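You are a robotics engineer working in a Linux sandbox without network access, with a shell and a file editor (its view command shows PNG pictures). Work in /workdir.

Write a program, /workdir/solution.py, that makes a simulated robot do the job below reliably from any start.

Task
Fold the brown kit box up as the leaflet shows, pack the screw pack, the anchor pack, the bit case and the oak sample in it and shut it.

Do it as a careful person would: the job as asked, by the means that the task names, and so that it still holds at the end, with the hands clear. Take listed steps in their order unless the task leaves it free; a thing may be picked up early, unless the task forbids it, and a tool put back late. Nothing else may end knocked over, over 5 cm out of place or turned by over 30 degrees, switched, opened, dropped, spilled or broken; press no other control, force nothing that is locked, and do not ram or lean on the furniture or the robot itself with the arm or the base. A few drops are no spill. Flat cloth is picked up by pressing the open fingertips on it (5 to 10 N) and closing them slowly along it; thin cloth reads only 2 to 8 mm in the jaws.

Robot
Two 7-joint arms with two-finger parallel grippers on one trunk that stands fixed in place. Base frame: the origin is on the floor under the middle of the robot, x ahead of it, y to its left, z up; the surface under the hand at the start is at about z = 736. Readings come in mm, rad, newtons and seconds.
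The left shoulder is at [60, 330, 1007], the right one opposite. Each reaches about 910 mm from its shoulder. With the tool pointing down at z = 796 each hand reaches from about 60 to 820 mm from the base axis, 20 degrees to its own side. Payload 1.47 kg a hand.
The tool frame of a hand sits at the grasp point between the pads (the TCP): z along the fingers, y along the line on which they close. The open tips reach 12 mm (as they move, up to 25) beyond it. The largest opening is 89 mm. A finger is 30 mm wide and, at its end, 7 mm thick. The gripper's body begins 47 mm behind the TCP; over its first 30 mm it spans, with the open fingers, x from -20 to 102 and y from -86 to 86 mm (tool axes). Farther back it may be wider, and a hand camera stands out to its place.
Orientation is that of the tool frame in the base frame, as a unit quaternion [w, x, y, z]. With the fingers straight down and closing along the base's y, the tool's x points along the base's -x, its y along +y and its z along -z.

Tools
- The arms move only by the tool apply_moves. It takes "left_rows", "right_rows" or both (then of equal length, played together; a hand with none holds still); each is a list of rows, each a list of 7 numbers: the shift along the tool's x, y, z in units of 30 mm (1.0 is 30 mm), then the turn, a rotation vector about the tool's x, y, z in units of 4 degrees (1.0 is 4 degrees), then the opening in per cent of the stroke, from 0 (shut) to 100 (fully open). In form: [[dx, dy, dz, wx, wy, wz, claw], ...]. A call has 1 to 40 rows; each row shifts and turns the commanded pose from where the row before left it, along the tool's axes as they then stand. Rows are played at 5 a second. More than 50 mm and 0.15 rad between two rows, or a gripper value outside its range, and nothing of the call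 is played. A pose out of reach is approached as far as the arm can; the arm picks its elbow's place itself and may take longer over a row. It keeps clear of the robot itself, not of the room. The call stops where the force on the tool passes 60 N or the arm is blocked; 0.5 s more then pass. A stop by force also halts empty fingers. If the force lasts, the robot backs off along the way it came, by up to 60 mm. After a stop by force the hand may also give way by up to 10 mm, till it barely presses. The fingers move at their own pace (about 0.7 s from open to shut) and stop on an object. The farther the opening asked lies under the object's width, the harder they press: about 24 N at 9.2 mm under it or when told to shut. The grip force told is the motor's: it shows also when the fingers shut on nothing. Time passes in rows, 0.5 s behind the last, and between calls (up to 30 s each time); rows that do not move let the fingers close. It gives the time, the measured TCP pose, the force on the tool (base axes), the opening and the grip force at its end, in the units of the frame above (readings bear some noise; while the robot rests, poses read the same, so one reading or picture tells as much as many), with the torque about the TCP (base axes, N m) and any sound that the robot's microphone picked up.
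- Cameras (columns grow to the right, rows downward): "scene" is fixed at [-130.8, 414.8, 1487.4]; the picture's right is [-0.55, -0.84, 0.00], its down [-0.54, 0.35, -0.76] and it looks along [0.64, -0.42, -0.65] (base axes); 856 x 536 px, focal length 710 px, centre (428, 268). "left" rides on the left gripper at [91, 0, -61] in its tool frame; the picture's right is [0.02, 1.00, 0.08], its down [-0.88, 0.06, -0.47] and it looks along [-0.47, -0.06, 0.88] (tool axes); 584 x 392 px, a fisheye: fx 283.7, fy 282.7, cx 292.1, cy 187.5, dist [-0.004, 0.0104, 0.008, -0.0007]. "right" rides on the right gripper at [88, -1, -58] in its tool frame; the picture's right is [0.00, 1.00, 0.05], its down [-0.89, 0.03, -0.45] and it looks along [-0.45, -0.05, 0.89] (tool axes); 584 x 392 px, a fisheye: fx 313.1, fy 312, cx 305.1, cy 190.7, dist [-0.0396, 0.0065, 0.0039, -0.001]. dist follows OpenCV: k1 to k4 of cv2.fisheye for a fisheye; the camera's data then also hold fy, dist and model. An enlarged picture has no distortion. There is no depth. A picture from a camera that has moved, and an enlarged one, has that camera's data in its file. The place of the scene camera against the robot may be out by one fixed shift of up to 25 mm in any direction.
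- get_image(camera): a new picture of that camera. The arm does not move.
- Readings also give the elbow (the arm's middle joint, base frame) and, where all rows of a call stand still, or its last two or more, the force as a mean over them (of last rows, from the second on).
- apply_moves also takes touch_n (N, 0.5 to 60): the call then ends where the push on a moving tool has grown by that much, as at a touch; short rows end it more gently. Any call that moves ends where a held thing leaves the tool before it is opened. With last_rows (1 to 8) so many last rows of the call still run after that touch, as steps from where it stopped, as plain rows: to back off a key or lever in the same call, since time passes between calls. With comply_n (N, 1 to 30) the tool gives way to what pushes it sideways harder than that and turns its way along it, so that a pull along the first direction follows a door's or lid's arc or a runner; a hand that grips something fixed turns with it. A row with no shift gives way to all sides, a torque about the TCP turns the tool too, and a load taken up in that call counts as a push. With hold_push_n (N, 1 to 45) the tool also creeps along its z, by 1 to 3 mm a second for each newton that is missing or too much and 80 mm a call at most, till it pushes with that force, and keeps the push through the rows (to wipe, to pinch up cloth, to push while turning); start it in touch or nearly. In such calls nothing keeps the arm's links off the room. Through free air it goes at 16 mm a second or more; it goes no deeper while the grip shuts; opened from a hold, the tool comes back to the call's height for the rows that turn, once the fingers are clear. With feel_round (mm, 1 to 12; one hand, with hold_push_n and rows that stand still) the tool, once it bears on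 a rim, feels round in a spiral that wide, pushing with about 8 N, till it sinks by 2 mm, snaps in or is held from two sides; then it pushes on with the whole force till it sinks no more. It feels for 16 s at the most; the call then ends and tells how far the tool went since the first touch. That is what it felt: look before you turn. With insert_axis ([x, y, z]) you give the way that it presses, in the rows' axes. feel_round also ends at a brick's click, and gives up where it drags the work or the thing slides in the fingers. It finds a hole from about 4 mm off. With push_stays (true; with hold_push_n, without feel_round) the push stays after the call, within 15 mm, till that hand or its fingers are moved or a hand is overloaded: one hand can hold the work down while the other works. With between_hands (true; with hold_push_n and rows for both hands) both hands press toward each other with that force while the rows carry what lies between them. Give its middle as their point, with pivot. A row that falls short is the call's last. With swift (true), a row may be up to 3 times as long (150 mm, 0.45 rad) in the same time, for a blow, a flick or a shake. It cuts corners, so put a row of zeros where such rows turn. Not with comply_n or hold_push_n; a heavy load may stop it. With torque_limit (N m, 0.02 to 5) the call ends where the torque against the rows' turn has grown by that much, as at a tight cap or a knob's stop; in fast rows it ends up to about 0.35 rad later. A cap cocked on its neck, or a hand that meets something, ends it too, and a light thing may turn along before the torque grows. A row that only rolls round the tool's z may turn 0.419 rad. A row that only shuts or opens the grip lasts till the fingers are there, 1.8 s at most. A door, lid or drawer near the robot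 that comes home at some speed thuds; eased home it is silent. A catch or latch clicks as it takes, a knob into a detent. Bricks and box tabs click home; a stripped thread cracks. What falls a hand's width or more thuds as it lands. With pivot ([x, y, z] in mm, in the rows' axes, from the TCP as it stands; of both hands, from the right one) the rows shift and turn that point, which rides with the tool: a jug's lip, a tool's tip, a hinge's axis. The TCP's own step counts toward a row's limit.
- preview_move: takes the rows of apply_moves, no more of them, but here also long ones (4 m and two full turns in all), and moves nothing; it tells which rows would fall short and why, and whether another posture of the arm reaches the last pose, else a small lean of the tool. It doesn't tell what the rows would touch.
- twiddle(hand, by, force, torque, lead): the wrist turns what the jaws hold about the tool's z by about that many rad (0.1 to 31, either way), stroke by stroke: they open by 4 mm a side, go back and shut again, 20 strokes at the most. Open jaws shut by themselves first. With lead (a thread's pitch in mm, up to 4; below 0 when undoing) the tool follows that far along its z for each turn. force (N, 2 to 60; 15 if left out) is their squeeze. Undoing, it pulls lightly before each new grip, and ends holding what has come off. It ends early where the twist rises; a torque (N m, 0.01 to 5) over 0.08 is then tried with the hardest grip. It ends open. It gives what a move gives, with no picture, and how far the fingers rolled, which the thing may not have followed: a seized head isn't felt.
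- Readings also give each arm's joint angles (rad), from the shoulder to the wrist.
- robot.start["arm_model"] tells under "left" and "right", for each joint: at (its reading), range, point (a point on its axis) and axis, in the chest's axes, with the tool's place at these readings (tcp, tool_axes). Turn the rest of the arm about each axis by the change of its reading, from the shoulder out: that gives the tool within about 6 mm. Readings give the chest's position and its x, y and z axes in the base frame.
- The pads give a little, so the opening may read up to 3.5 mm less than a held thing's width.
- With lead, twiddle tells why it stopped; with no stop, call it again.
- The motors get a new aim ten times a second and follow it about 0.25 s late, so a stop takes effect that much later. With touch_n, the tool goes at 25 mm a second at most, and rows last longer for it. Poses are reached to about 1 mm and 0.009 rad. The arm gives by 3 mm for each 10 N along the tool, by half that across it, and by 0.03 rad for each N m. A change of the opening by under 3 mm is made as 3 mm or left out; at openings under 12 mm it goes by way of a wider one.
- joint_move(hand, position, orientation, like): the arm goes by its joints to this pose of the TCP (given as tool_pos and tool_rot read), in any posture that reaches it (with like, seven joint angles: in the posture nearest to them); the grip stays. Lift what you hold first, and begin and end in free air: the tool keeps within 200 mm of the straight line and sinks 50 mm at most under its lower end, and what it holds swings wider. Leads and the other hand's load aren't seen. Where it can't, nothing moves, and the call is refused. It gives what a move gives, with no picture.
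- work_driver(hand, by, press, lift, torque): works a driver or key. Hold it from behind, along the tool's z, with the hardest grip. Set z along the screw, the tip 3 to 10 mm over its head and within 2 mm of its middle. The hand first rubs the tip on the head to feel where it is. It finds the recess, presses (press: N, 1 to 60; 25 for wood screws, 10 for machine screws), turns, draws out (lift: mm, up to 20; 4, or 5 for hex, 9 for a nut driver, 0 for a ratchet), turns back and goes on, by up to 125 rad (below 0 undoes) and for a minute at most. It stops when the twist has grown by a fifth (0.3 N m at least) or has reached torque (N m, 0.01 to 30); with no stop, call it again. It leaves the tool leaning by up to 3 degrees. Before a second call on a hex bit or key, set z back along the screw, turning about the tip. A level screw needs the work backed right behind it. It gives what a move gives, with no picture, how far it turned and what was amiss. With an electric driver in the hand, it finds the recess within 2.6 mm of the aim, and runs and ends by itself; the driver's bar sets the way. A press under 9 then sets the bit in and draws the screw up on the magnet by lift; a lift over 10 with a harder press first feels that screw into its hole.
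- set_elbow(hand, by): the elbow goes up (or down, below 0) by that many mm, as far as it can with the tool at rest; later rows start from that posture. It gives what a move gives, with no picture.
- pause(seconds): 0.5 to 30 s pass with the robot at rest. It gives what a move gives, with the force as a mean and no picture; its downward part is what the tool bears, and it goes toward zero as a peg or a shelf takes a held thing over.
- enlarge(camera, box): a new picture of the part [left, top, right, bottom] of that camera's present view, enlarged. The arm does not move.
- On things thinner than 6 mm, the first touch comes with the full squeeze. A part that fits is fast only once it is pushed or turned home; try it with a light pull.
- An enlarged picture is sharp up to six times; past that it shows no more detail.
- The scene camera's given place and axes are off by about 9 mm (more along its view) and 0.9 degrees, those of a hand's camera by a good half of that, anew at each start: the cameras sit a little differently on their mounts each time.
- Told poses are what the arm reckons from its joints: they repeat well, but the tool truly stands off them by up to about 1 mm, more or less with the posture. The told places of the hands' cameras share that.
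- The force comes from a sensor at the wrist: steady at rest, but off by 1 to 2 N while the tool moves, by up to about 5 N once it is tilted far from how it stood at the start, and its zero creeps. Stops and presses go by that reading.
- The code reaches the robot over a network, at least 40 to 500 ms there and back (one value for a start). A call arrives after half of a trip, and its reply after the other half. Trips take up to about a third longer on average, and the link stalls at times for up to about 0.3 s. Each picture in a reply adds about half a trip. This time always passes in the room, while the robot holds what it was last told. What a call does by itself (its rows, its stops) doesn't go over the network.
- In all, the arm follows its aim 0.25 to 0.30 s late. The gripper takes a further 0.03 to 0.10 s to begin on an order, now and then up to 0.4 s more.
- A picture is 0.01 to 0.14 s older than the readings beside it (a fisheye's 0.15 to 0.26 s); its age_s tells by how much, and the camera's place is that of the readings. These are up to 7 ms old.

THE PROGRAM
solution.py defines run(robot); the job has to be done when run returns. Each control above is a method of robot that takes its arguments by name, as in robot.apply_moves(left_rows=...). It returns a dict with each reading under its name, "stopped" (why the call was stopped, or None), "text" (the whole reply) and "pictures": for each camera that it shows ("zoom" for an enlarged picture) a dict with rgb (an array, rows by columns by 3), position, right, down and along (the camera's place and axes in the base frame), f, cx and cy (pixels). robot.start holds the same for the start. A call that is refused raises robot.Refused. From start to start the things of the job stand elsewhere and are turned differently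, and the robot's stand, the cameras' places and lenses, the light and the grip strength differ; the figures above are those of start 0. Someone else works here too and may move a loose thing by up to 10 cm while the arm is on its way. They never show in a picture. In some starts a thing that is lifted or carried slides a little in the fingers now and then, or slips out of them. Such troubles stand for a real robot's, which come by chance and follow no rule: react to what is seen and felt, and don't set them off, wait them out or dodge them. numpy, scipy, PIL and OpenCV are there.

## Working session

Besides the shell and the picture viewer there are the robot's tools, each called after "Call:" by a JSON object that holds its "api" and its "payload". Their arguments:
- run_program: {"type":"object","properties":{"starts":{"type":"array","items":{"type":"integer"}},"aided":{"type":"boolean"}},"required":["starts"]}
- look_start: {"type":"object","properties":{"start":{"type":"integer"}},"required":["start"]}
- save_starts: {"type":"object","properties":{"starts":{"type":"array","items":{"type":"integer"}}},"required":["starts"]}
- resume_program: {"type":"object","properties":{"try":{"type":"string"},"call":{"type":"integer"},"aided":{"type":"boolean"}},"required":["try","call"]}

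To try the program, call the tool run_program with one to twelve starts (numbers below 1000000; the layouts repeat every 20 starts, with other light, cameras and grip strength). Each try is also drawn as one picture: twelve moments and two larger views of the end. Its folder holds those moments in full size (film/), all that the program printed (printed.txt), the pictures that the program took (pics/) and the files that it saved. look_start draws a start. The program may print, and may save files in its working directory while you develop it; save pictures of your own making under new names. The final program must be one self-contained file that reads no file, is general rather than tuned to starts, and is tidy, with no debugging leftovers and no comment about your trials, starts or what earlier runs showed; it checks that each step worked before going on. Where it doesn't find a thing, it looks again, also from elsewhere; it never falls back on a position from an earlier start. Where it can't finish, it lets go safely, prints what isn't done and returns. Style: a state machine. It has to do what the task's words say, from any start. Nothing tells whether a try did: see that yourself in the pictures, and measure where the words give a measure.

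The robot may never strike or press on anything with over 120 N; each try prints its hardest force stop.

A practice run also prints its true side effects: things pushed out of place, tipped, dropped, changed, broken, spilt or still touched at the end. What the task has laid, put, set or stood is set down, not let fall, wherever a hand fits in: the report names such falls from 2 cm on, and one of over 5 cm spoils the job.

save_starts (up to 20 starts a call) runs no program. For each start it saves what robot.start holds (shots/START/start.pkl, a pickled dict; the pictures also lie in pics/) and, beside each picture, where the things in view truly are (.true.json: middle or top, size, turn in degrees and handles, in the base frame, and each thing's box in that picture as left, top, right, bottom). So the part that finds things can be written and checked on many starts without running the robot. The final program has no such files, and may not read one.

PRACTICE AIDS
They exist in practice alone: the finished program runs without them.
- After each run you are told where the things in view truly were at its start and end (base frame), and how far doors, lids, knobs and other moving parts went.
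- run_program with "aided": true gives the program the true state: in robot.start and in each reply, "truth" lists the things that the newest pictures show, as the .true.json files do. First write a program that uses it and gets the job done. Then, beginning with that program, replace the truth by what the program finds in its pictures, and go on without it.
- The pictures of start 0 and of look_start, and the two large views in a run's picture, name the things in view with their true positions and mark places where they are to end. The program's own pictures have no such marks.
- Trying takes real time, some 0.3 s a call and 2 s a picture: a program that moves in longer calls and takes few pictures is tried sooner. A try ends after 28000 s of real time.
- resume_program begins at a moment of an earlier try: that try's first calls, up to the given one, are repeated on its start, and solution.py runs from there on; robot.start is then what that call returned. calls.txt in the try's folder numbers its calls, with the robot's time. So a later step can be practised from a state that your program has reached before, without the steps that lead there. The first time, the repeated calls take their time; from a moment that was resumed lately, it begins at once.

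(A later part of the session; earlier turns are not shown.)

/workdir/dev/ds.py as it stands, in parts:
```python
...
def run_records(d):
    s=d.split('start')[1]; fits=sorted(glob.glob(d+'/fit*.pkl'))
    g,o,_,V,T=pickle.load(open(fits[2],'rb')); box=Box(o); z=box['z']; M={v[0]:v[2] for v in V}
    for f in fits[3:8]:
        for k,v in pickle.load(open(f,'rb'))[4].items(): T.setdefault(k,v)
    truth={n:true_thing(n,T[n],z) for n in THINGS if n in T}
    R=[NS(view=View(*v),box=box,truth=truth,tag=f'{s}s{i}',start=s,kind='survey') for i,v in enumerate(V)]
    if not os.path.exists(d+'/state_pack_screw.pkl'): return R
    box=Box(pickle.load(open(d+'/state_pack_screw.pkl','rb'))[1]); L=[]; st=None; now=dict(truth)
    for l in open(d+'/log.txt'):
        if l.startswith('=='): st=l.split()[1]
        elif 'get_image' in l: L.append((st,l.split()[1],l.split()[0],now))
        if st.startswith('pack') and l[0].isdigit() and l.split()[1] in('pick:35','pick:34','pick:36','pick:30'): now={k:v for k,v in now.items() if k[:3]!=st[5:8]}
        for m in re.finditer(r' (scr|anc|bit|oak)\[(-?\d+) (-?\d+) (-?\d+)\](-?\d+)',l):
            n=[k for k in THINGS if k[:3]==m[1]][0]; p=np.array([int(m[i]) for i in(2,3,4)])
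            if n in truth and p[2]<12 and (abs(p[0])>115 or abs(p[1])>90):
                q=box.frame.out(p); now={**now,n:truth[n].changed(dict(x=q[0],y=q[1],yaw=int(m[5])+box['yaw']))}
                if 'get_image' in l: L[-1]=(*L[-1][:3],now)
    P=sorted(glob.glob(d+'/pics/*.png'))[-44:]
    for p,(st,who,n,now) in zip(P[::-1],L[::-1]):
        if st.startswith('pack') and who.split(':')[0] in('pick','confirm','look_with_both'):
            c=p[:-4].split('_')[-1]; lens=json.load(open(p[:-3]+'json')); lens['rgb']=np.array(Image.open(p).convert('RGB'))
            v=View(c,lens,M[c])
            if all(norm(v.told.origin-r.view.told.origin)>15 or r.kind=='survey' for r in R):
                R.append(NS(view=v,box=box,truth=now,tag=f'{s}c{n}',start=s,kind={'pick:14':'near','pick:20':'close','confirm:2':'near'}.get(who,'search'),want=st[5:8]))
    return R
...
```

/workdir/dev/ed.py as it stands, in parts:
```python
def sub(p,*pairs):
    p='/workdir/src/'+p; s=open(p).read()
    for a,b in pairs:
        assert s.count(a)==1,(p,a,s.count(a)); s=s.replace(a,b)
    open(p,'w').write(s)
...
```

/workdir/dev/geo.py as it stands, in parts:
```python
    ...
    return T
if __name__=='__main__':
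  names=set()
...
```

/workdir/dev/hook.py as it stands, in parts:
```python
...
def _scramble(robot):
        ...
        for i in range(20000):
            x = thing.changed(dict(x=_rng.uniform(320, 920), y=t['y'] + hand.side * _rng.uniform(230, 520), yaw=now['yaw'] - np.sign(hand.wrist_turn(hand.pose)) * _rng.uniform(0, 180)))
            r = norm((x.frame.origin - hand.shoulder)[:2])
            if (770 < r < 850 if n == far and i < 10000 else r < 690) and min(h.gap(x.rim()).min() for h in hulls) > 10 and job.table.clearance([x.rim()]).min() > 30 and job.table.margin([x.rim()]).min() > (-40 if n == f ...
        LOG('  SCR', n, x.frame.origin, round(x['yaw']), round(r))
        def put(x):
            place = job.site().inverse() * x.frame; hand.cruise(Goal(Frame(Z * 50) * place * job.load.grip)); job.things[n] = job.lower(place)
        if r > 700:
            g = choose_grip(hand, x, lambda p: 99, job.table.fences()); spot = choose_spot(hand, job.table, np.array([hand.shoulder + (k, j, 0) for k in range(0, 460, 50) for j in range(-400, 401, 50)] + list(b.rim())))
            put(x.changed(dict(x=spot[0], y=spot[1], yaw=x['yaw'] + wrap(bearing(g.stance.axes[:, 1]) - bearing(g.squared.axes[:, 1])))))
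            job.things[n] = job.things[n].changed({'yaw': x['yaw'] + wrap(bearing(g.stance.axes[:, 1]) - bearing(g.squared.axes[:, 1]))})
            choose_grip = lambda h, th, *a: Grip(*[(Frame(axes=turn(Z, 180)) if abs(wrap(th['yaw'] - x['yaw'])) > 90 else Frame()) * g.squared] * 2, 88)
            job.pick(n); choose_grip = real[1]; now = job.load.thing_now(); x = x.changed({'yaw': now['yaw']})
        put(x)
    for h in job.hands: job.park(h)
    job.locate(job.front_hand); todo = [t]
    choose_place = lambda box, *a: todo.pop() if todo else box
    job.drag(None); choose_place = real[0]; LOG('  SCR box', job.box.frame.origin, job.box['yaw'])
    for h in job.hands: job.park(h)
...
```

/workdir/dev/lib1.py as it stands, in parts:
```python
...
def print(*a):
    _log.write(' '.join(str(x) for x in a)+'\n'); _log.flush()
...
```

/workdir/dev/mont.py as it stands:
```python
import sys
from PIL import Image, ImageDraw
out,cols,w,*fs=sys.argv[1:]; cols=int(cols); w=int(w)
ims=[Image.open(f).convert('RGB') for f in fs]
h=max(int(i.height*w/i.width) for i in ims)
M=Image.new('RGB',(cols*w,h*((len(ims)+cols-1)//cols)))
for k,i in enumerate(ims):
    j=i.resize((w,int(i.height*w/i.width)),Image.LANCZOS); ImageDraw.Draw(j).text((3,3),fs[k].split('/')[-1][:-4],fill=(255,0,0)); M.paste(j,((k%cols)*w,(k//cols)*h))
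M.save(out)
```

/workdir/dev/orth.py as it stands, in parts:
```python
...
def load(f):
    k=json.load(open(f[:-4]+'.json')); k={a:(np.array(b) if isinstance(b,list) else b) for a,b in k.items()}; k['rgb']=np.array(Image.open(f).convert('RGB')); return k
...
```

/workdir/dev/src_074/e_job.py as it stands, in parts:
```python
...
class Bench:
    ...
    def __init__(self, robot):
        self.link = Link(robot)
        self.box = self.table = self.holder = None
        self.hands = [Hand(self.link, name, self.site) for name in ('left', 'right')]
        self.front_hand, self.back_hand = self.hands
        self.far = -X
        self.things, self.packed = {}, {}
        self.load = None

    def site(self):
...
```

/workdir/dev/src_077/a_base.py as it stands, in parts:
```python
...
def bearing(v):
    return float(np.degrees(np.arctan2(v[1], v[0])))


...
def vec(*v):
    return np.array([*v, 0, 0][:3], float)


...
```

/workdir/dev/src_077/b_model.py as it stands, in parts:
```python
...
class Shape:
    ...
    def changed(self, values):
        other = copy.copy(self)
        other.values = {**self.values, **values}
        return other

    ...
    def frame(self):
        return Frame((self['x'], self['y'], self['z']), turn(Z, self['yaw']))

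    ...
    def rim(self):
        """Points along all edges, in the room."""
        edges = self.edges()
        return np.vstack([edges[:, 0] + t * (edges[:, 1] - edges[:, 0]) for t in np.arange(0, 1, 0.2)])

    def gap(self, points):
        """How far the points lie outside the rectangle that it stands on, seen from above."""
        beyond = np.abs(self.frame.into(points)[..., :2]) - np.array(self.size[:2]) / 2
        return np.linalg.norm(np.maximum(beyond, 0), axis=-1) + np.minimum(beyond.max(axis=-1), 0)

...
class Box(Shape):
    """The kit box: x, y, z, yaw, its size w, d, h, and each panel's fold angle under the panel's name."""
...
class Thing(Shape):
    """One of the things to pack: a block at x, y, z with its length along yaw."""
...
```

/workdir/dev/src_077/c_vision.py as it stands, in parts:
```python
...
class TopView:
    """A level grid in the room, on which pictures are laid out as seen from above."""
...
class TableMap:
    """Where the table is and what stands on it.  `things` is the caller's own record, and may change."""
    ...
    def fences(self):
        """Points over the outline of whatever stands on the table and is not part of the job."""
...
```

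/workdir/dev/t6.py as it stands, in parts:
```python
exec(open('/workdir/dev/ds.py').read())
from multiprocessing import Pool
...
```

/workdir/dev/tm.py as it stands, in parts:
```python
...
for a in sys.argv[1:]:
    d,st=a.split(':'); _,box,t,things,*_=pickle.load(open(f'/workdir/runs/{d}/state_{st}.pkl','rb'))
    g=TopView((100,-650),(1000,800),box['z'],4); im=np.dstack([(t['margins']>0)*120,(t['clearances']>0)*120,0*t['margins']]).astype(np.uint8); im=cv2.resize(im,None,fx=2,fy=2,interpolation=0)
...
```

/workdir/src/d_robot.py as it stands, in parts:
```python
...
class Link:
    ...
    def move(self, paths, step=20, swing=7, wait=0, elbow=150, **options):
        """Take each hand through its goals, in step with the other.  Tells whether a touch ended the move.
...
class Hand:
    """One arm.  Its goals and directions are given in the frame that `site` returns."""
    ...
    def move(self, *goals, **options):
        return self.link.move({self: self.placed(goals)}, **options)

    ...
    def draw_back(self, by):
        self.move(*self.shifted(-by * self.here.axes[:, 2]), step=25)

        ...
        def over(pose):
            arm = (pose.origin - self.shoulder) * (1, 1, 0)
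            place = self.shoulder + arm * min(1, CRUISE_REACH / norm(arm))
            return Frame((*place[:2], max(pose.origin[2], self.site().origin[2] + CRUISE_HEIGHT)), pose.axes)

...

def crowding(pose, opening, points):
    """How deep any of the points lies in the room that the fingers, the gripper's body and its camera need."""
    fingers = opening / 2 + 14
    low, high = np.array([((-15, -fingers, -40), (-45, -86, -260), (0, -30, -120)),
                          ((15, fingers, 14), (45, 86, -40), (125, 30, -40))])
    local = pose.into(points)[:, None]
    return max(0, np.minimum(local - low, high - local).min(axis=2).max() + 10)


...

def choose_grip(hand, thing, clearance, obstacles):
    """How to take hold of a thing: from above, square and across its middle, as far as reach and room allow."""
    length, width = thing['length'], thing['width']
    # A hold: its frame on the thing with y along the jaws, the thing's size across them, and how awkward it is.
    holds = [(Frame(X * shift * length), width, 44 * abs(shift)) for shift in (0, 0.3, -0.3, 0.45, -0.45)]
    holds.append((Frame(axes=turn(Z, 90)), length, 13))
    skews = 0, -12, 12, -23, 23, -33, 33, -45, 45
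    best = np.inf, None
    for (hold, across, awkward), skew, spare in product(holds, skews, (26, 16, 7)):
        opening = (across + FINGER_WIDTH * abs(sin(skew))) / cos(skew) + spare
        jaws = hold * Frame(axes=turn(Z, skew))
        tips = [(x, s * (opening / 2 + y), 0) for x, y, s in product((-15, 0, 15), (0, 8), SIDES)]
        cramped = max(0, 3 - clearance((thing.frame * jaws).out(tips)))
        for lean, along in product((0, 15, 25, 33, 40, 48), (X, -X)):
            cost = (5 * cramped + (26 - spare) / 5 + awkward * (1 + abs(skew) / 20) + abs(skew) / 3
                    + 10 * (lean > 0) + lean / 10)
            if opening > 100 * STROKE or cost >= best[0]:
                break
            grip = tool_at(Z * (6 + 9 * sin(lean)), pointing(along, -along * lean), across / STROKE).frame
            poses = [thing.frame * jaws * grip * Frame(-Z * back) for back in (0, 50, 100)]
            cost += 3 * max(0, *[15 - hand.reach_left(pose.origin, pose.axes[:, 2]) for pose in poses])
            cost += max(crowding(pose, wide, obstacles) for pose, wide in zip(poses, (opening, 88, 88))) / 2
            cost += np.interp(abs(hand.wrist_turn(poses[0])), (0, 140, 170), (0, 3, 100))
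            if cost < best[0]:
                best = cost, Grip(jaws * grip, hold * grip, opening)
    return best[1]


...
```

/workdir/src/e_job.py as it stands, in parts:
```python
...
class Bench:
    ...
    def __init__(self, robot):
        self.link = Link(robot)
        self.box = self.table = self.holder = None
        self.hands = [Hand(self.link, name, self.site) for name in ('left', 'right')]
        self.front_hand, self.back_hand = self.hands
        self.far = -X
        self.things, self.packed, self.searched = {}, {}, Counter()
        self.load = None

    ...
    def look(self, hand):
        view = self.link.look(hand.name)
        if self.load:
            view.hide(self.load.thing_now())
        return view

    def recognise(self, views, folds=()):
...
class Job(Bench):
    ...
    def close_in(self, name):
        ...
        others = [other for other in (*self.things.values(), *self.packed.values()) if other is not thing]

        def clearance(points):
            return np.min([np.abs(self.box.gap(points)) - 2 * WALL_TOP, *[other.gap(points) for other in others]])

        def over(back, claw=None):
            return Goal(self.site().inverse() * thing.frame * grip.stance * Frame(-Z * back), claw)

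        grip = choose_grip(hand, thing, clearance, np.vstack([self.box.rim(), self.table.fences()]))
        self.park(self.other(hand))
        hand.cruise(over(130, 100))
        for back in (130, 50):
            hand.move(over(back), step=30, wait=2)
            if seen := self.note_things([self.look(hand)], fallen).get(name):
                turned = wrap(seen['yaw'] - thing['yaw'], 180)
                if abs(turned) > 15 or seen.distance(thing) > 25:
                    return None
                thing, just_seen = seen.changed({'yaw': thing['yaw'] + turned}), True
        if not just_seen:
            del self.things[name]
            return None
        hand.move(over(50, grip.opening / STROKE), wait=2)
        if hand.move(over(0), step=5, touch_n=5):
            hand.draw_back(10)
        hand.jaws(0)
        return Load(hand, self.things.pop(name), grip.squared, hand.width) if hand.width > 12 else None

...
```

View /tmp/m3.png

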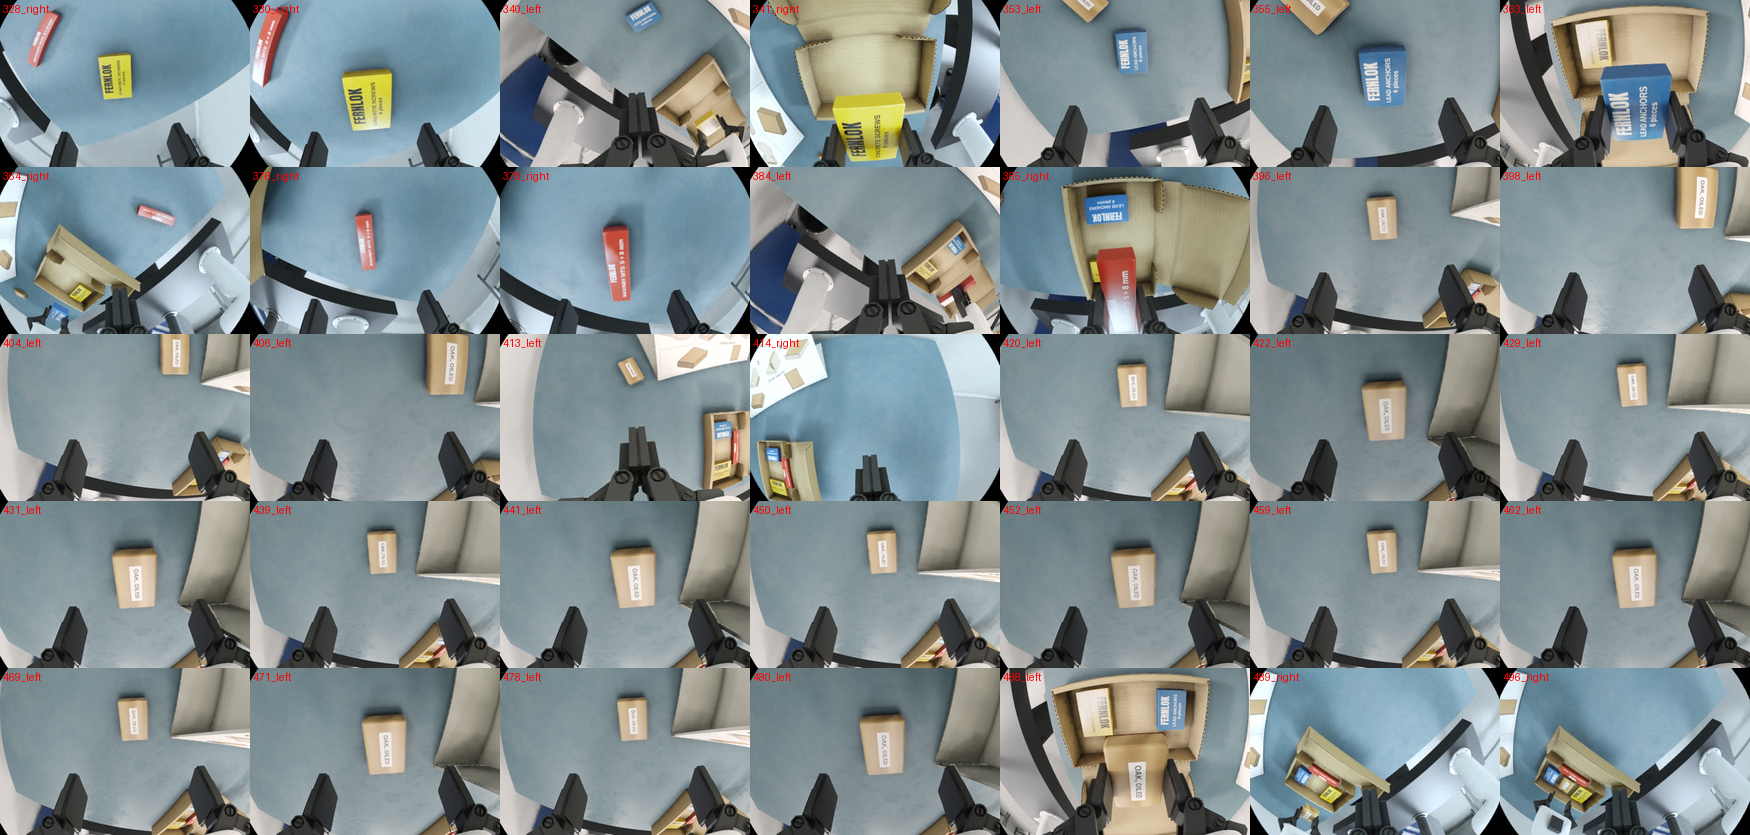

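```bash
cd /workdir && sed -n '376,396p' runs/077_start326/calls.txt | cut -c1-120 | tr '\n' ';'; python3 dev/mont.py /tmp/m4.png 3 520 runs/077_start326/pics/{413,422,480}_left.png; python3 - <<'EOF'
import json,numpy as np
for n in (422,431,441,452,462,471,480):
    j=json.load(open(f'/workdir/runs/077_start326/pics/{n}_left.json')); print(n,np.round(j['position']),np.round(j['along'],2),np.round(j['right'],2))
EOF
dev/b retry
```

```text
376 769.9 s apply_moves;377 771.5 s apply_moves;378 774.9 s apply_moves;379 776.3 s apply_moves;380 776.6 s get_image;381 779.1 s apply_moves;382 779.4 s get_image;383 781.4 s apply_moves;384 783.0 s apply_moves;385 784.1 s apply_moves;386 785.8 s apply_moves;387 789.1 s apply_moves;388 790.5 s apply_moves;389 790.9 s get_image;390 793.3 s apply_moves;391 793.6 s get_image;392 795.6 s apply_moves;393 798.1 s apply_moves;394 799.1 s apply_moves;395 800.8 s apply_moves;396 802.5 s apply_moves;422 [753. 382. 893.] [-0.52 -0.18 -0.84] [ 0.31 -0.95  0.02]
431 [753. 382. 892.] [-0.52 -0.18 -0.84] [ 0.31 -0.95  0.01]
441 [754. 380. 892.] [-0.52 -0.17 -0.83] [ 0.28 -0.96  0.02]
452 [753. 382. 893.] [-0.52 -0.18 -0.84] [ 0.3  -0.95  0.02]
462 [753. 382. 893.] [-0.52 -0.18 -0.84] [ 0.31 -0.95  0.01]
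471 [753. 383. 893.] [-0.52 -0.18 -0.84] [ 0.3  -0.95  0.02]
480 [753. 381. 892.] [-0.52 -0.18 -0.84] [ 0.3  -0.95  0.02]
```

View /tmp/m4.png

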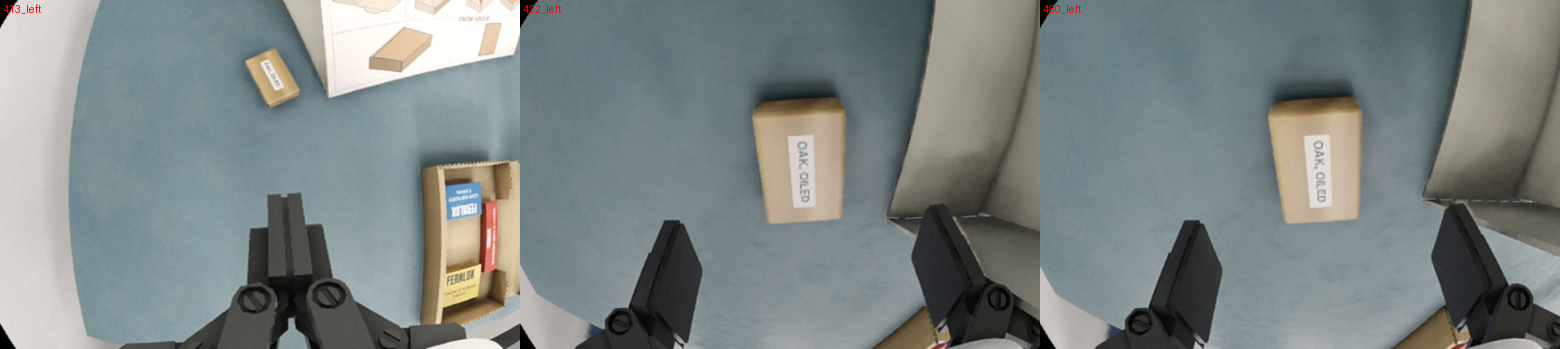

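```bash
cd /workdir; cat > /tmp/e7.py <<'EOF'
exec(open('dev/ed.py').read())
sub('d_robot.py',
("def crowding(pose, opening, points):","def crowding(pose, opening, points, margin):"),
(".min(axis=2).max() + 10)",".min(axis=2).max() + margin)"),
('''def choose_grip(hand, thing, clearance, obstacles):
    """How to take hold of a thing: from above, square and across its middle, as far as reach and room allow."""
''','''def choose_grip(hand, thing, clearance, obstacles, caution):
    """How to take hold of a thing: from above, square and across its middle, as far as reach and room allow.

    The greater the caution (from 1 up), the farther the hand keeps from the obstacles."""
'''),
("""            cost += max(crowding(pose, wide, obstacles) for pose, wide in zip(poses, (opening, 88, 88))) / 2
""","""            cost += 0.7 * caution * max(crowding(pose, wide, obstacles, 10 * caution)
                                        for pose, wide in zip(poses, (opening, 88, 88)))
"""))
sub('e_job.py',
("        self.things, self.packed, self.searched = {}, {}, Counter()\n","        self.things, self.packed = {}, {}\n        self.searched, self.blocked = Counter(), Counter()\n"),
("""        grip = choose_grip(hand, thing, clearance, np.vstack([self.box.rim(), self.table.fences()]))
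""","""        def blocked(back, wait=0):
            touched = hand.move(over(back), step=5, wait=wait, touch_n=5)
            self.blocked[name] += touched
            return touched

        obstacles = np.vstack([self.box.rim(), self.table.fences()])
        grip = choose_grip(hand, thing, clearance, obstacles, 1 + self.blocked[name])
"""),
("""            hand.move(over(back), step=30, wait=2)
            if seen""","""            if blocked(back, wait=2):
                return None
            if seen"""),
("        if hand.move(over(0), step=5, touch_n=5):\n","        if blocked(0):\n"),
("""            if self.load:
                self.load.hand.draw_back(50)
""","""            if self.load:
                self.blocked.clear()
                self.load.hand.draw_back(50)
"""))
s=open('dev/hook.py').read().replace("lambda p: 99, job.table.fences())","lambda p: 99, job.table.fences(), 1)"); open('dev/hook.py','w').write(s)
EOF
python3 /tmp/e7.py; cat > dev/t16.py <<'EOF'
exec(open('/workdir/dev/ds.py').read())
OLD={}
for f in sorted(glob.glob('/workdir/dev/src_077/[abcd]_*.py')): exec(open(f).read(),OLD)
def load(d,st='pack_screw'):
    _,box,t,things,*_r=pickle.load(open(f'{d}/state_{st}.pkl','rb')); things={n:Thing(n,v) for n,v in things.items()}
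    T=TableMap.__new__(TableMap); T.__dict__.update({k:v.astype(np.float32) for k,v in t.items()},grid=TopView((100,-650),(1000,800),box['z'],4),things=things)
    return Box(box),T,things
def H(y):
    h=Hand.__new__(Hand); h.side=1 if y>=0 else -1; h.shoulder=vec(60,330*h.side,1007); return h
def say(g): return f"x{g.squared.origin[0]:.0f}/c{bearing(g.stance.axes[:,0]):.0f}/l{np.degrees(np.arccos(min(1,-g.stance.axes[2,2]))):.0f}"
def grips(box,T,things,n):
    th=things[n]; others=[o for o in things.values() if o is not th]
    cl=lambda p: np.min([np.abs(box.gap(p))-14,*[o.gap(p) for o in others]]); a=H(th['y']),th,cl,np.vstack([box.rim(),T.fences()])
    return [say(OLD['choose_grip'](*a))]+[say(choose_grip(*a,c)) for c in (1,2,3)]
if __name__=='__main__':
    for d in sorted(glob.glob('/workdir/runs/069_*')+glob.glob('/workdir/runs/070_*')):
        box,T,things=load(d)
        for n in things:
            g=grips(box,T,things,n)
            if g[0]!=g[1]: print(d[-3:],n[:3],things[n].frame.origin[:2].round(),g)
    box,T,things=load('/workdir/runs/070_start266'); o=things['oak sample']
    for k in list(things): del things[k]
    for x,y,yaw in ((668,360,23),(668,360,90),(668,340,0),(700,350,23),(640,300,23),(620,280,90)):
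        things['oak sample']=o.changed(dict(x=x,y=y,yaw=yaw)); print(x,y,yaw,grips(box,T,things,'oak sample'))
    f=T.fences(); f=f[(f[:,2]<box['z']+40)&(abs(f[:,0]-700)<90)&(abs(f[:,1]-330)<130)]; print(f[::2,:2].astype(int).tolist())
EOF
python3 dev/t16.py
```

```text
258 oak [741. 334.] ['x0/c180/l0', 'x0/c23/l0', 'x15/c180/l40', 'x18/c-168/l48']
668 360 23 ['x0/c0/l0', 'x0/c0/l0', 'x0/c90/l0', 'x0/c90/l0']
668 360 90 ['x0/c0/l0', 'x0/c0/l0', 'x0/c0/l0', 'x0/c23/l0']
668 340 0 ['x-18/c0/l48', 'x-18/c0/l48', 'x-39/c0/l48', 'x-49/c0/l48']
700 350 23 ['x0/c0/l0', 'x0/c90/l0', 'x0/c90/l0', 'x0/c90/l0']
640 300 23 ['x-15/c0/l40', 'x-15/c-12/l40', 'x-18/c-12/l48', 'x-36/c0/l40']
620 280 90 ['x15/c180/l40', 'x18/c180/l48', 'x18/c180/l48', 'x36/c180/l40']
[[676, 202], [672, 222], [664, 242], [664, 258], [680, 274], [700, 282], [724, 290], [736, 294], [748, 298], [772, 302]]
```

```bash
cd /workdir && cat > /tmp/e8.py <<'EOF'
exec(open('dev/ed.py').read())
sub('d_robot.py',
("""            cost += 0.7 * caution * max(crowding(pose, wide, obstacles, 10 * caution)
                                        for pose, wide in zip(poses, (opening, 88, 88)))
""","""            crowded = max(crowding(pose, wide, obstacles, 10 * caution) for pose, wide in zip(poses, (opening, 88, 88)))
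            cost += crowded * caution ** 2 / 2
"""))
sub('e_job.py',("obstacles, 1 + self.blocked[name])","obstacles, caution=1 + self.blocked[name] % 3)"))
s=open('dev/hook.py').read().replace("choose_grip = lambda h, th, *a:","choose_grip = lambda h, th, *a, **k:"); open('dev/hook.py','w').write(s)
EOF
python3 /tmp/e8.py; sed -i 's/((668,360,23),(668,360,90)/((680,345,18),(680,345,108)/' dev/t16.py; python3 dev/t16.py | head -7; awk 'length>120{print FILENAME":"FNR":"$0}' src/*.py; dev/b retry
```

```text
680 345 18 ['x0/c0/l0', 'x0/c0/l0', 'x0/c90/l0', 'x0/c90/l0']
680 345 108 ['x0/c0/l0', 'x0/c0/l0', 'x0/c0/l0', 'x21/c0/l0']
668 340 0 ['x-18/c0/l48', 'x-18/c0/l48', 'x-39/c0/l48', 'x-49/c0/l48']
700 350 23 ['x0/c0/l0', 'x0/c0/l0', 'x0/c90/l0', 'x0/c-90/l48']
640 300 23 ['x-15/c0/l40', 'x-15/c0/l40', 'x-36/c0/l40', 'x-36/c0/l40']
620 280 90 ['x15/c180/l40', 'x15/c180/l40', 'x36/c180/l40', 'x36/c180/l40']
[[676, 202], [672, 222], [664, 242], [664, 258], [680, 274], [700, 282], [724, 290], [736, 294], [748, 298], [772, 302]]
```

Call:
{"api": "run_program", "payload": {"starts": [326], "aided": true}}

```text
start 326: the program ran to its end; ended at 832 s after 410 calls; force stops 0; side effects: none; picture: runs/078_start326/film.png
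truly, at the start (base frame, mm): brown kit box middle [442.0, 105.0, 751.0], turned 156.0 degrees; screw pack middle [453.0, -406.0, 758.0], turned 65.0 degrees; brown kit box inside top [441.0, 104.0, 753.0], turned 156.0 degrees; anchor pack middle [479.0, 351.0, 759.0], turned -14.0 degrees; bit case middle [378.0, -266.0, 759.0], turned 27.0 degrees; oak sample middle [591.0, 391.0, 759.0], turned -157.0 degrees; brown kit box front wall middle [482.0, 194.0, 751.0], turned to -0.0 degrees (shut 90.0, open 0.0); brown kit box wall top middle [493.0, 219.0, 751.0], turned to -0.0 degrees (shut 90.0, open 0.0); brown kit box right front ear middle [360.0, 253.0, 751.0], turned to -0.0 degrees (shut 90.0, open 0.0); brown kit box inner wall middle [504.0, 243.0, 751.0], turned to -0.0 degrees (shut 90.0, open 0.0); brown kit box left lid wing middle [476.0, -122.0, 751.0], turned to 0.0 degrees (shut 90.0, open 0.0); brown kit box right side middle [318.0, 161.0, 751.0], turned to 0.0 degrees (shut 90.0, open 0.0); brown kit box lid middle [363.0, -68.0, 751.0], turned to -0.0 degrees (shut 90.0, open 0.0); brown kit box left back ear middle [525.0, -39.0, 751.0], turned to 0.0 degrees (shut 90.0, open 0.0); brown kit box lid flap middle [327.0, -148.0, 751.0], turned to 0.0 degrees (shut 90.0, open 0.0); brown kit box back wall middle [401.0, 16.0, 751.0], turned to -0.0 degrees (shut 90.0, open 0.0)
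truly, at the end (base frame, mm): brown kit box wall top middle [420.0, 157.0, 799.0], turned to 88.3 degrees (shut 90.0, open 0.0); brown kit box front wall middle [420.0, 161.0, 776.0], turned to 89.4 degrees (shut 90.0, open 0.0); brown kit box back wall middle [426.0, 13.0, 775.0], turned to 87.4 degrees (shut 90.0, open 0.0); brown kit box inner wall middle [420.0, 153.0, 776.0], turned to 90.9 degrees (shut 90.0, open 0.0); brown kit box lid flap middle [420.0, 149.0, 777.0], turned to 86.2 degrees (shut 90.0, open 0.0); brown kit box lid middle [423.0, 80.0, 798.0], turned to 93.5 degrees (shut 90.0, open 0.0); brown kit box right lid wing middle [317.0, 78.0, 780.0], turned to 93.8 degrees (shut 90.0, open 0.0); brown kit box left side middle [534.0, 92.0, 775.0], turned to 89.3 degrees (shut 90.0, open 0.0); brown kit box right side middle [311.0, 82.0, 775.0], turned to 89.4 degrees (shut 90.0, open 0.0)
truly, parts that move: brown kit box front wall turns from 90 (shut) to 0 (open) degrees: -0 at the start, -0 to 90.6 on the way, 89.4 at the end; brown kit box wall top turns from 90 (shut) to 0 (open) degrees: -0 at the start, -1.5 to 98.5 on the way, 88.3 at the end; brown kit box right front ear turns from 90 (shut) to 0 (open) degrees: -0 at the start, -0.2 to 152.5 on the way, 89.6 at the end; brown kit box inner wall turns from 90 (shut) to 0 (open) degrees: -0 at the start, -1.2 to 109.2 on the way, 90.9 at the end; brown kit box left lid wing turns from 90 (shut) to 0 (open) degrees: 0 at the start, 0 to 172 on the way, 94.3 at the end; brown kit box right side turns from 90 (shut) to 0 (open) degrees: 0 at the start, 0 to 134.3 on the way, 89.4 at the end; brown kit box lid turns from 90 (shut) to 0 (open) degrees: -0 at the start, -0.3 to 93.5 on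 the way, 93.5 at the end; brown kit box left back ear turns from 90 (shut) to 0 (open) degrees: 0 at the start, -1.4 to 157.1 on the way, 89.4 at the end
```

```bash
cd /workdir && awk '/== pack_screw/{n++} n>=1' runs/078_start326/log.txt | grep -E 'seen|!!|blocked|close_in|thud|^==' | cut -c1-110 | tail -62
```

```text
== pack_screw call 286 t 591 E[0 0 0]-0 bw=40 fw=90 iw=91 lbe=89 lf=44 lfe=91 lid=0 llw=95 ls=89 rbe=90 rfe=89
292 blocked:1 B [-12.7 492.8 147. ] f[0 0 0] w89 E[0 0 0]-0 
293 close_in:27 get_image E[0 0 0]-0 
 seen scr 81x49 c0.9 e[0 2]0; bit 106x27 c0.8 e[2 0]0
294 blocked:1 B [-13.8 490.6 67. ] f[0 0 0] w89 E[0 0 0]-0 
295 close_in:27 get_image E[0 0 0]-0 
 seen scr 80x51 c0.9 e[-1 0]0; bit 106x26 c0.8 e[1 1]2
296 close_in:35 B [-11.5 490.3 61.5] f[0 0 0] w75 E[0 0 0]-0 
297 blocked:1 B [-12.7 489.6 11.9] f[0 0 0] w75 E[0 0 0]-0 
298 close_in:38 B [-12.2 489.4 6.2] f[0 0 0] w52 E[0 0 0]-0 
== pack_anchor call 311 t 642 E[0 0 0]0 bw=40 fw=90 iw=91 lbe=89 lf=44 lfe=91 lid=0 llw=95 ls=89 rbe=90 rfe=89
315 blocked:1 F [-63.4 -264. 147.9] f[0 0 0] w89 E[0 0 0]0 
316 close_in:27 get_image E[0 0 0]0 
 seen anc 68x44 c0.8 e[0 -1]0
317 blocked:1 F [-62.5 -264.8 67.8] f[0 0 1] w89 E[0 0 0]0 
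318 close_in:27 get_image E[0 0 0]0 
 seen anc 70x44 c0.9 e[-1 -1]0
319 close_in:35 F [-62.2 -263.9 60.9] f[0 0 1] w70 E[0 0 0]0 
320 blocked:1 F [-61.9 -263.7 10.9] f[0 0 0] w70 E[0 0 0]0 
321 close_in:38 F [-62.4 -263.8 6.4] f[0 0 1] w46 E[0 0 0]0 
== pack_bit call 333 t 688 E[-2 0 0]-0 bw=40 fw=90 iw=91 lbe=89 lf=44 lfe=91 lid=0 llw=95 ls=89 rbe=90 rfe=89 
337 blocked:1 B [62.8 353.3 149.5] f[0 0 0] w88 E[-2 0 0]-0 
338 close_in:27 get_image E[-2 0 0]-0 
 seen bit 106x28 c0.9 e[1 1]0
339 blocked:1 B [63.5 353.1 67.6] f[0 0 0] w88 E[-2 0 0]-0 
340 close_in:27 get_image E[-2 0 0]-0 
 seen bit 110x27 c0.9 e[-2 1]0
341 close_in:35 B [60.3 352.6 58.9] f[0 0 0] w52 E[-2 0 0]-0 
342 blocked:1 B [59.8 352.3 9.1] f[0 0 0] w52 E[-2 0 0]-0 
343 close_in:38 B [59.7 352.3 6.4] f[0 0 0] w27 E[-2 0 0]-0 
== pack_oak call 353 t 729 E[0 -1 0]0 bw=40 fw=90 iw=91 lbe=89 lf=44 lfe=91 lid=0 llw=95 ls=89 rbe=90 rfe=89 r
356 blocked:1 F [-175.3 -302.2 147.6] f[0 0 1] w89 E[0 -1 0]0 
357 close_in:27 get_image E[0 -1 0]0 
 seen oak 72x44 c0.9 e[-2 -1]0
358 blocked:1 F [-176.6 -305.1 67.7] f[-1 0 1] w89 E[0 -1 0]0 
359 close_in:27 get_image E[0 -1 0]0 
 seen oak 69x43 c0.9 e[0 -1]1
360 close_in:35 F [-175.4 -302.4 61.2] f[-1 0 1] w69 E[0 -1 0]0 
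361 blocked:1 F [-175.5 -302.9 10.1] f[0 0 1] w69 E[0 -1 0]0 
362 close_in:38 F [-175.6 -302.8 5.5] f[-1 0 1] w44 E[0 -1 0]0 
== shut_lid call 373 t 770 E[-1 0 0]0 bw=40 fw=90 iw=91 lbe=89 lf=44 lfe=91 lid=0 llw=95 ls=89 rbe=90 rfe=89 r
== END call 410 t 832 E[0 -2 0]-0 bw=87 fw=90 iw=91 lbe=89 lf=86 lfe=91 lid=93 llw=95 ls=89 rbe=90 rfe=89 rlw=
```

```bash
cd /workdir && sed -n '345,376p' runs/077_start326/calls.txt | grep get_image | tr '\n' ';'; dev/b retry from=078_start326:pack_oak stop=shut_lid
```

```text
348 720.1 s get_image;350 722.8 s get_image;356 734.9 s get_image;358 737.6 s get_image;364 749.9 s get_image;365 750.4 s get_image;371 762.2 s get_image;373 765.1 s get_image;resume runs/078_start326 call 353
```

Call:
{"api": "resume_program", "payload": {"try": "077_start326", "call": 365, "aided": true}}

```text
start 326: the program ran to its end; ended at 873 s after 58 calls; force stops 0; side effects: none; picture: runs/079_start326/film.png
truly, at the start (base frame, mm): brown kit box middle [442.0, 105.0, 751.0], turned 156.0 degrees; screw pack middle [453.0, -406.0, 758.0], turned 65.0 degrees; brown kit box inside top [441.0, 104.0, 753.0], turned 156.0 degrees; anchor pack middle [479.0, 351.0, 759.0], turned -14.0 degrees; bit case middle [378.0, -266.0, 759.0], turned 27.0 degrees; oak sample middle [591.0, 391.0, 759.0], turned -157.0 degrees; brown kit box front wall middle [482.0, 194.0, 751.0], turned to -0.0 degrees (shut 90.0, open 0.0); brown kit box wall top middle [493.0, 219.0, 751.0], turned to -0.0 degrees (shut 90.0, open 0.0); brown kit box right front ear middle [360.0, 253.0, 751.0], turned to -0.0 degrees (shut 90.0, open 0.0); brown kit box inner wall middle [504.0, 243.0, 751.0], turned to -0.0 degrees (shut 90.0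, open 0.0); brown kit box left lid wing middle [476.0, -122.0, 751.0], turned to 0.0 degrees (shut 90.0, open 0.0); brown kit box right side middle [318.0, 161.0, 751.0], turned to 0.0 degrees (shut 90.0, open 0.0); brown kit box lid middle [363.0, -68.0, 751.0], turned to -0.0 degrees (shut 90.0, open 0.0); brown kit box left back ear middle [525.0, -39.0, 751.0], turned to 0.0 degrees (shut 90.0, open 0.0); brown kit box lid flap middle [327.0, -148.0, 751.0], turned to 0.0 degrees (shut 90.0, open 0.0); brown kit box back wall middle [401.0, 16.0, 751.0], turned to -0.0 degrees (shut 90.0, open 0.0)
truly, at the end (base frame, mm): brown kit box middle [429.0, 84.0, 751.0], turned -179.0 degrees; screw pack middle [366.0, 99.0, 761.0], turned -90.0 degrees; brown kit box inside top [429.0, 82.0, 753.0], turned -179.0 degrees; anchor pack middle [495.0, 98.0, 762.0], turned 91.0 degrees; bit case middle [431.0, 37.0, 762.0], turned 1.0 degrees; oak sample middle [432.0, 97.0, 762.0], turned -90.0 degrees; brown kit box wall top middle [428.0, 154.0, 800.0], turned to 87.7 degrees (shut 90.0, open 0.0); brown kit box inner wall middle [428.0, 150.0, 776.0], turned to 91.4 degrees (shut 90.0, open 0.0); brown kit box front wall middle [428.0, 157.0, 776.0], turned to 89.4 degrees (shut 90.0, open 0.0); brown kit box left front ear middle [508.0, 155.0, 776.0], turned to 89.6 degrees (shut 90.0, open 0.0); brown kit box left side middle [540.0, 85.0, 775.0], turned to 89.2 degrees (shut 90.0, open 0.0); brown kit box back wall middle [430.0, -8.0, 767.0], turned to 39.2 degrees (shut 90.0, open 0.0); brown kit box right side middle [317.0, 83.0, 775.0], turned to 89.2 degrees (shut 90.0, open 0.0); brown kit box left back ear middle [514.0, 14.0, 776.0], turned to 88.6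 degrees (shut 90.0, open 0.0); brown kit box lid flap middle [431.0, -134.0, 888.0], turned to 44.7 degrees (shut 90.0, open 0.0); brown kit box right back ear middle [345.0, 13.0, 776.0], turned to 89.7 degrees (shut 90.0, open 0.0)
truly, parts that move: brown kit box front wall turns from 90 (shut) to 0 (open) degrees: -0 at the start, -0 to 90.5 on the way, 89.4 at the end; brown kit box wall top turns from 90 (shut) to 0 (open) degrees: -0 at the start, -1 to 98.5 on the way, 87.7 at the end; brown kit box right front ear turns from 90 (shut) to 0 (open) degrees: -0 at the start, -0.6 to 151.7 on the way, 89.6 at the end; brown kit box inner wall turns from 90 (shut) to 0 (open) degrees: -0 at the start, -0.7 to 109.2 on the way, 91.4 at the end; brown kit box left lid wing turns from 90 (shut) to 0 (open) degrees: 0 at the start, 0 to 168.7 on the way, 92.9 at the end; brown kit box right side turns from 90 (shut) to 0 (open) degrees: 0 at the start, 0 to 134.5 on the way, 89.2 at the end; brown kit box lid turns from 90 (shut) to 0 (open) degrees: -0 at the start, -0.3 to 12.9 on the way, 0.1 at the end; brown kit box left back ear turns from 90 (shut) to 0 (open) degrees: 0 at the start, -0.1 to 156.5 on the way, 88.6 at the end
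```

```bash
cd /workdir; grep -E 'seen|!!|blocked|close_in:38|thud|lower:13|^==' runs/079_start326/log.txt | cut -c1-100 | tail -50
```

```text
== pack_oak call 353 t 750 
358 blocked:1 F [-174.7 -302.5 147.6] f[0 0 1] w88 E[-4 -1 0]-1 
 seen 
360 blocked:1 F [-175.1 -303. 67.1] f[-1 0 1] w88 ls=89 E[-4 -1 0]-1 
 seen 
 seen oak 70x44 c0.7 e[0 -1]-1
371 blocked:1 F [-253.2 -260.1 147.4] f[0 0 1] w88 el47 E[-4 -1 0]-1 
 seen oak 68x44 c0.9 e[0 0]0
373 blocked:1 F [-254.3 -259.7 70.6] f[-1 0 1] w88 el51 E[-4 -1 0]-1 
378 blocked:1 F [-252.9 -259. 142.1] f[-1 0 1] w88 E[-4 -1 0]-1 
 seen oak 70x43 c0.8 e[1 0]0
380 blocked:1 F [-253. -259.3 62.1] f[-1 0 1] w88 E[-4 -1 0]-1 
 seen 
383 blocked:1 F [-252.7 -258.7 11.3] f[0 0 1] w84 el46 E[-4 -1 0]-1 
384 close_in:38 F [-252.6 -258.7 6.8] f[0 0 1] w70 el47 E[-4 -1 0]-1 
389 lower:13 F [-259.7 -282. 6.7] f[-1 0 3] w70 el46 E[-4 -1 0]-1 
394 blocked:1 F [-259.8 -281.8 147.6] f[0 0 1] w89 E[-4 -1 0]-1 
 seen oak 72x44 c0.9 e[-2 -1]0
396 blocked:1 F [-261. -283.8 67.3] f[-1 0 1] w89 E[-4 -1 0]-1 
 seen oak 68x44 c0.9 e[1 -1]0
399 blocked:1 F [-258.8 -282.4 10.9] f[-1 0 1] w69 E[-4 -1 0]-1 
400 close_in:38 F [-258.9 -282.5 6.3] f[0 0 1] w44 E[-4 -1 0]-1 
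409 lower:13 F [-3.4 -13.1 9.2] f[-1 0 3] w44 E[0 -1 0]0 
== shut_lid call 411 t 872 E[0 -1 0]0 bw=39 fw=89 iw=91 lbe=89 lf=45 lfe=90 llw=93 ls=89 rbe=90 rfe=
== END call 411 t 872 E[0 -1 0]0 bw=39 fw=89 iw=91 lbe=89 lf=45 lfe=90 llw=93 ls=89 rbe=90 rfe=90 rl
```

```bash
cd /workdir && dev/b final; rm -rf dev/src_080; cp -r src dev/src_080; grep -c "DEV HOOK" solution.py
```

```text
0
```

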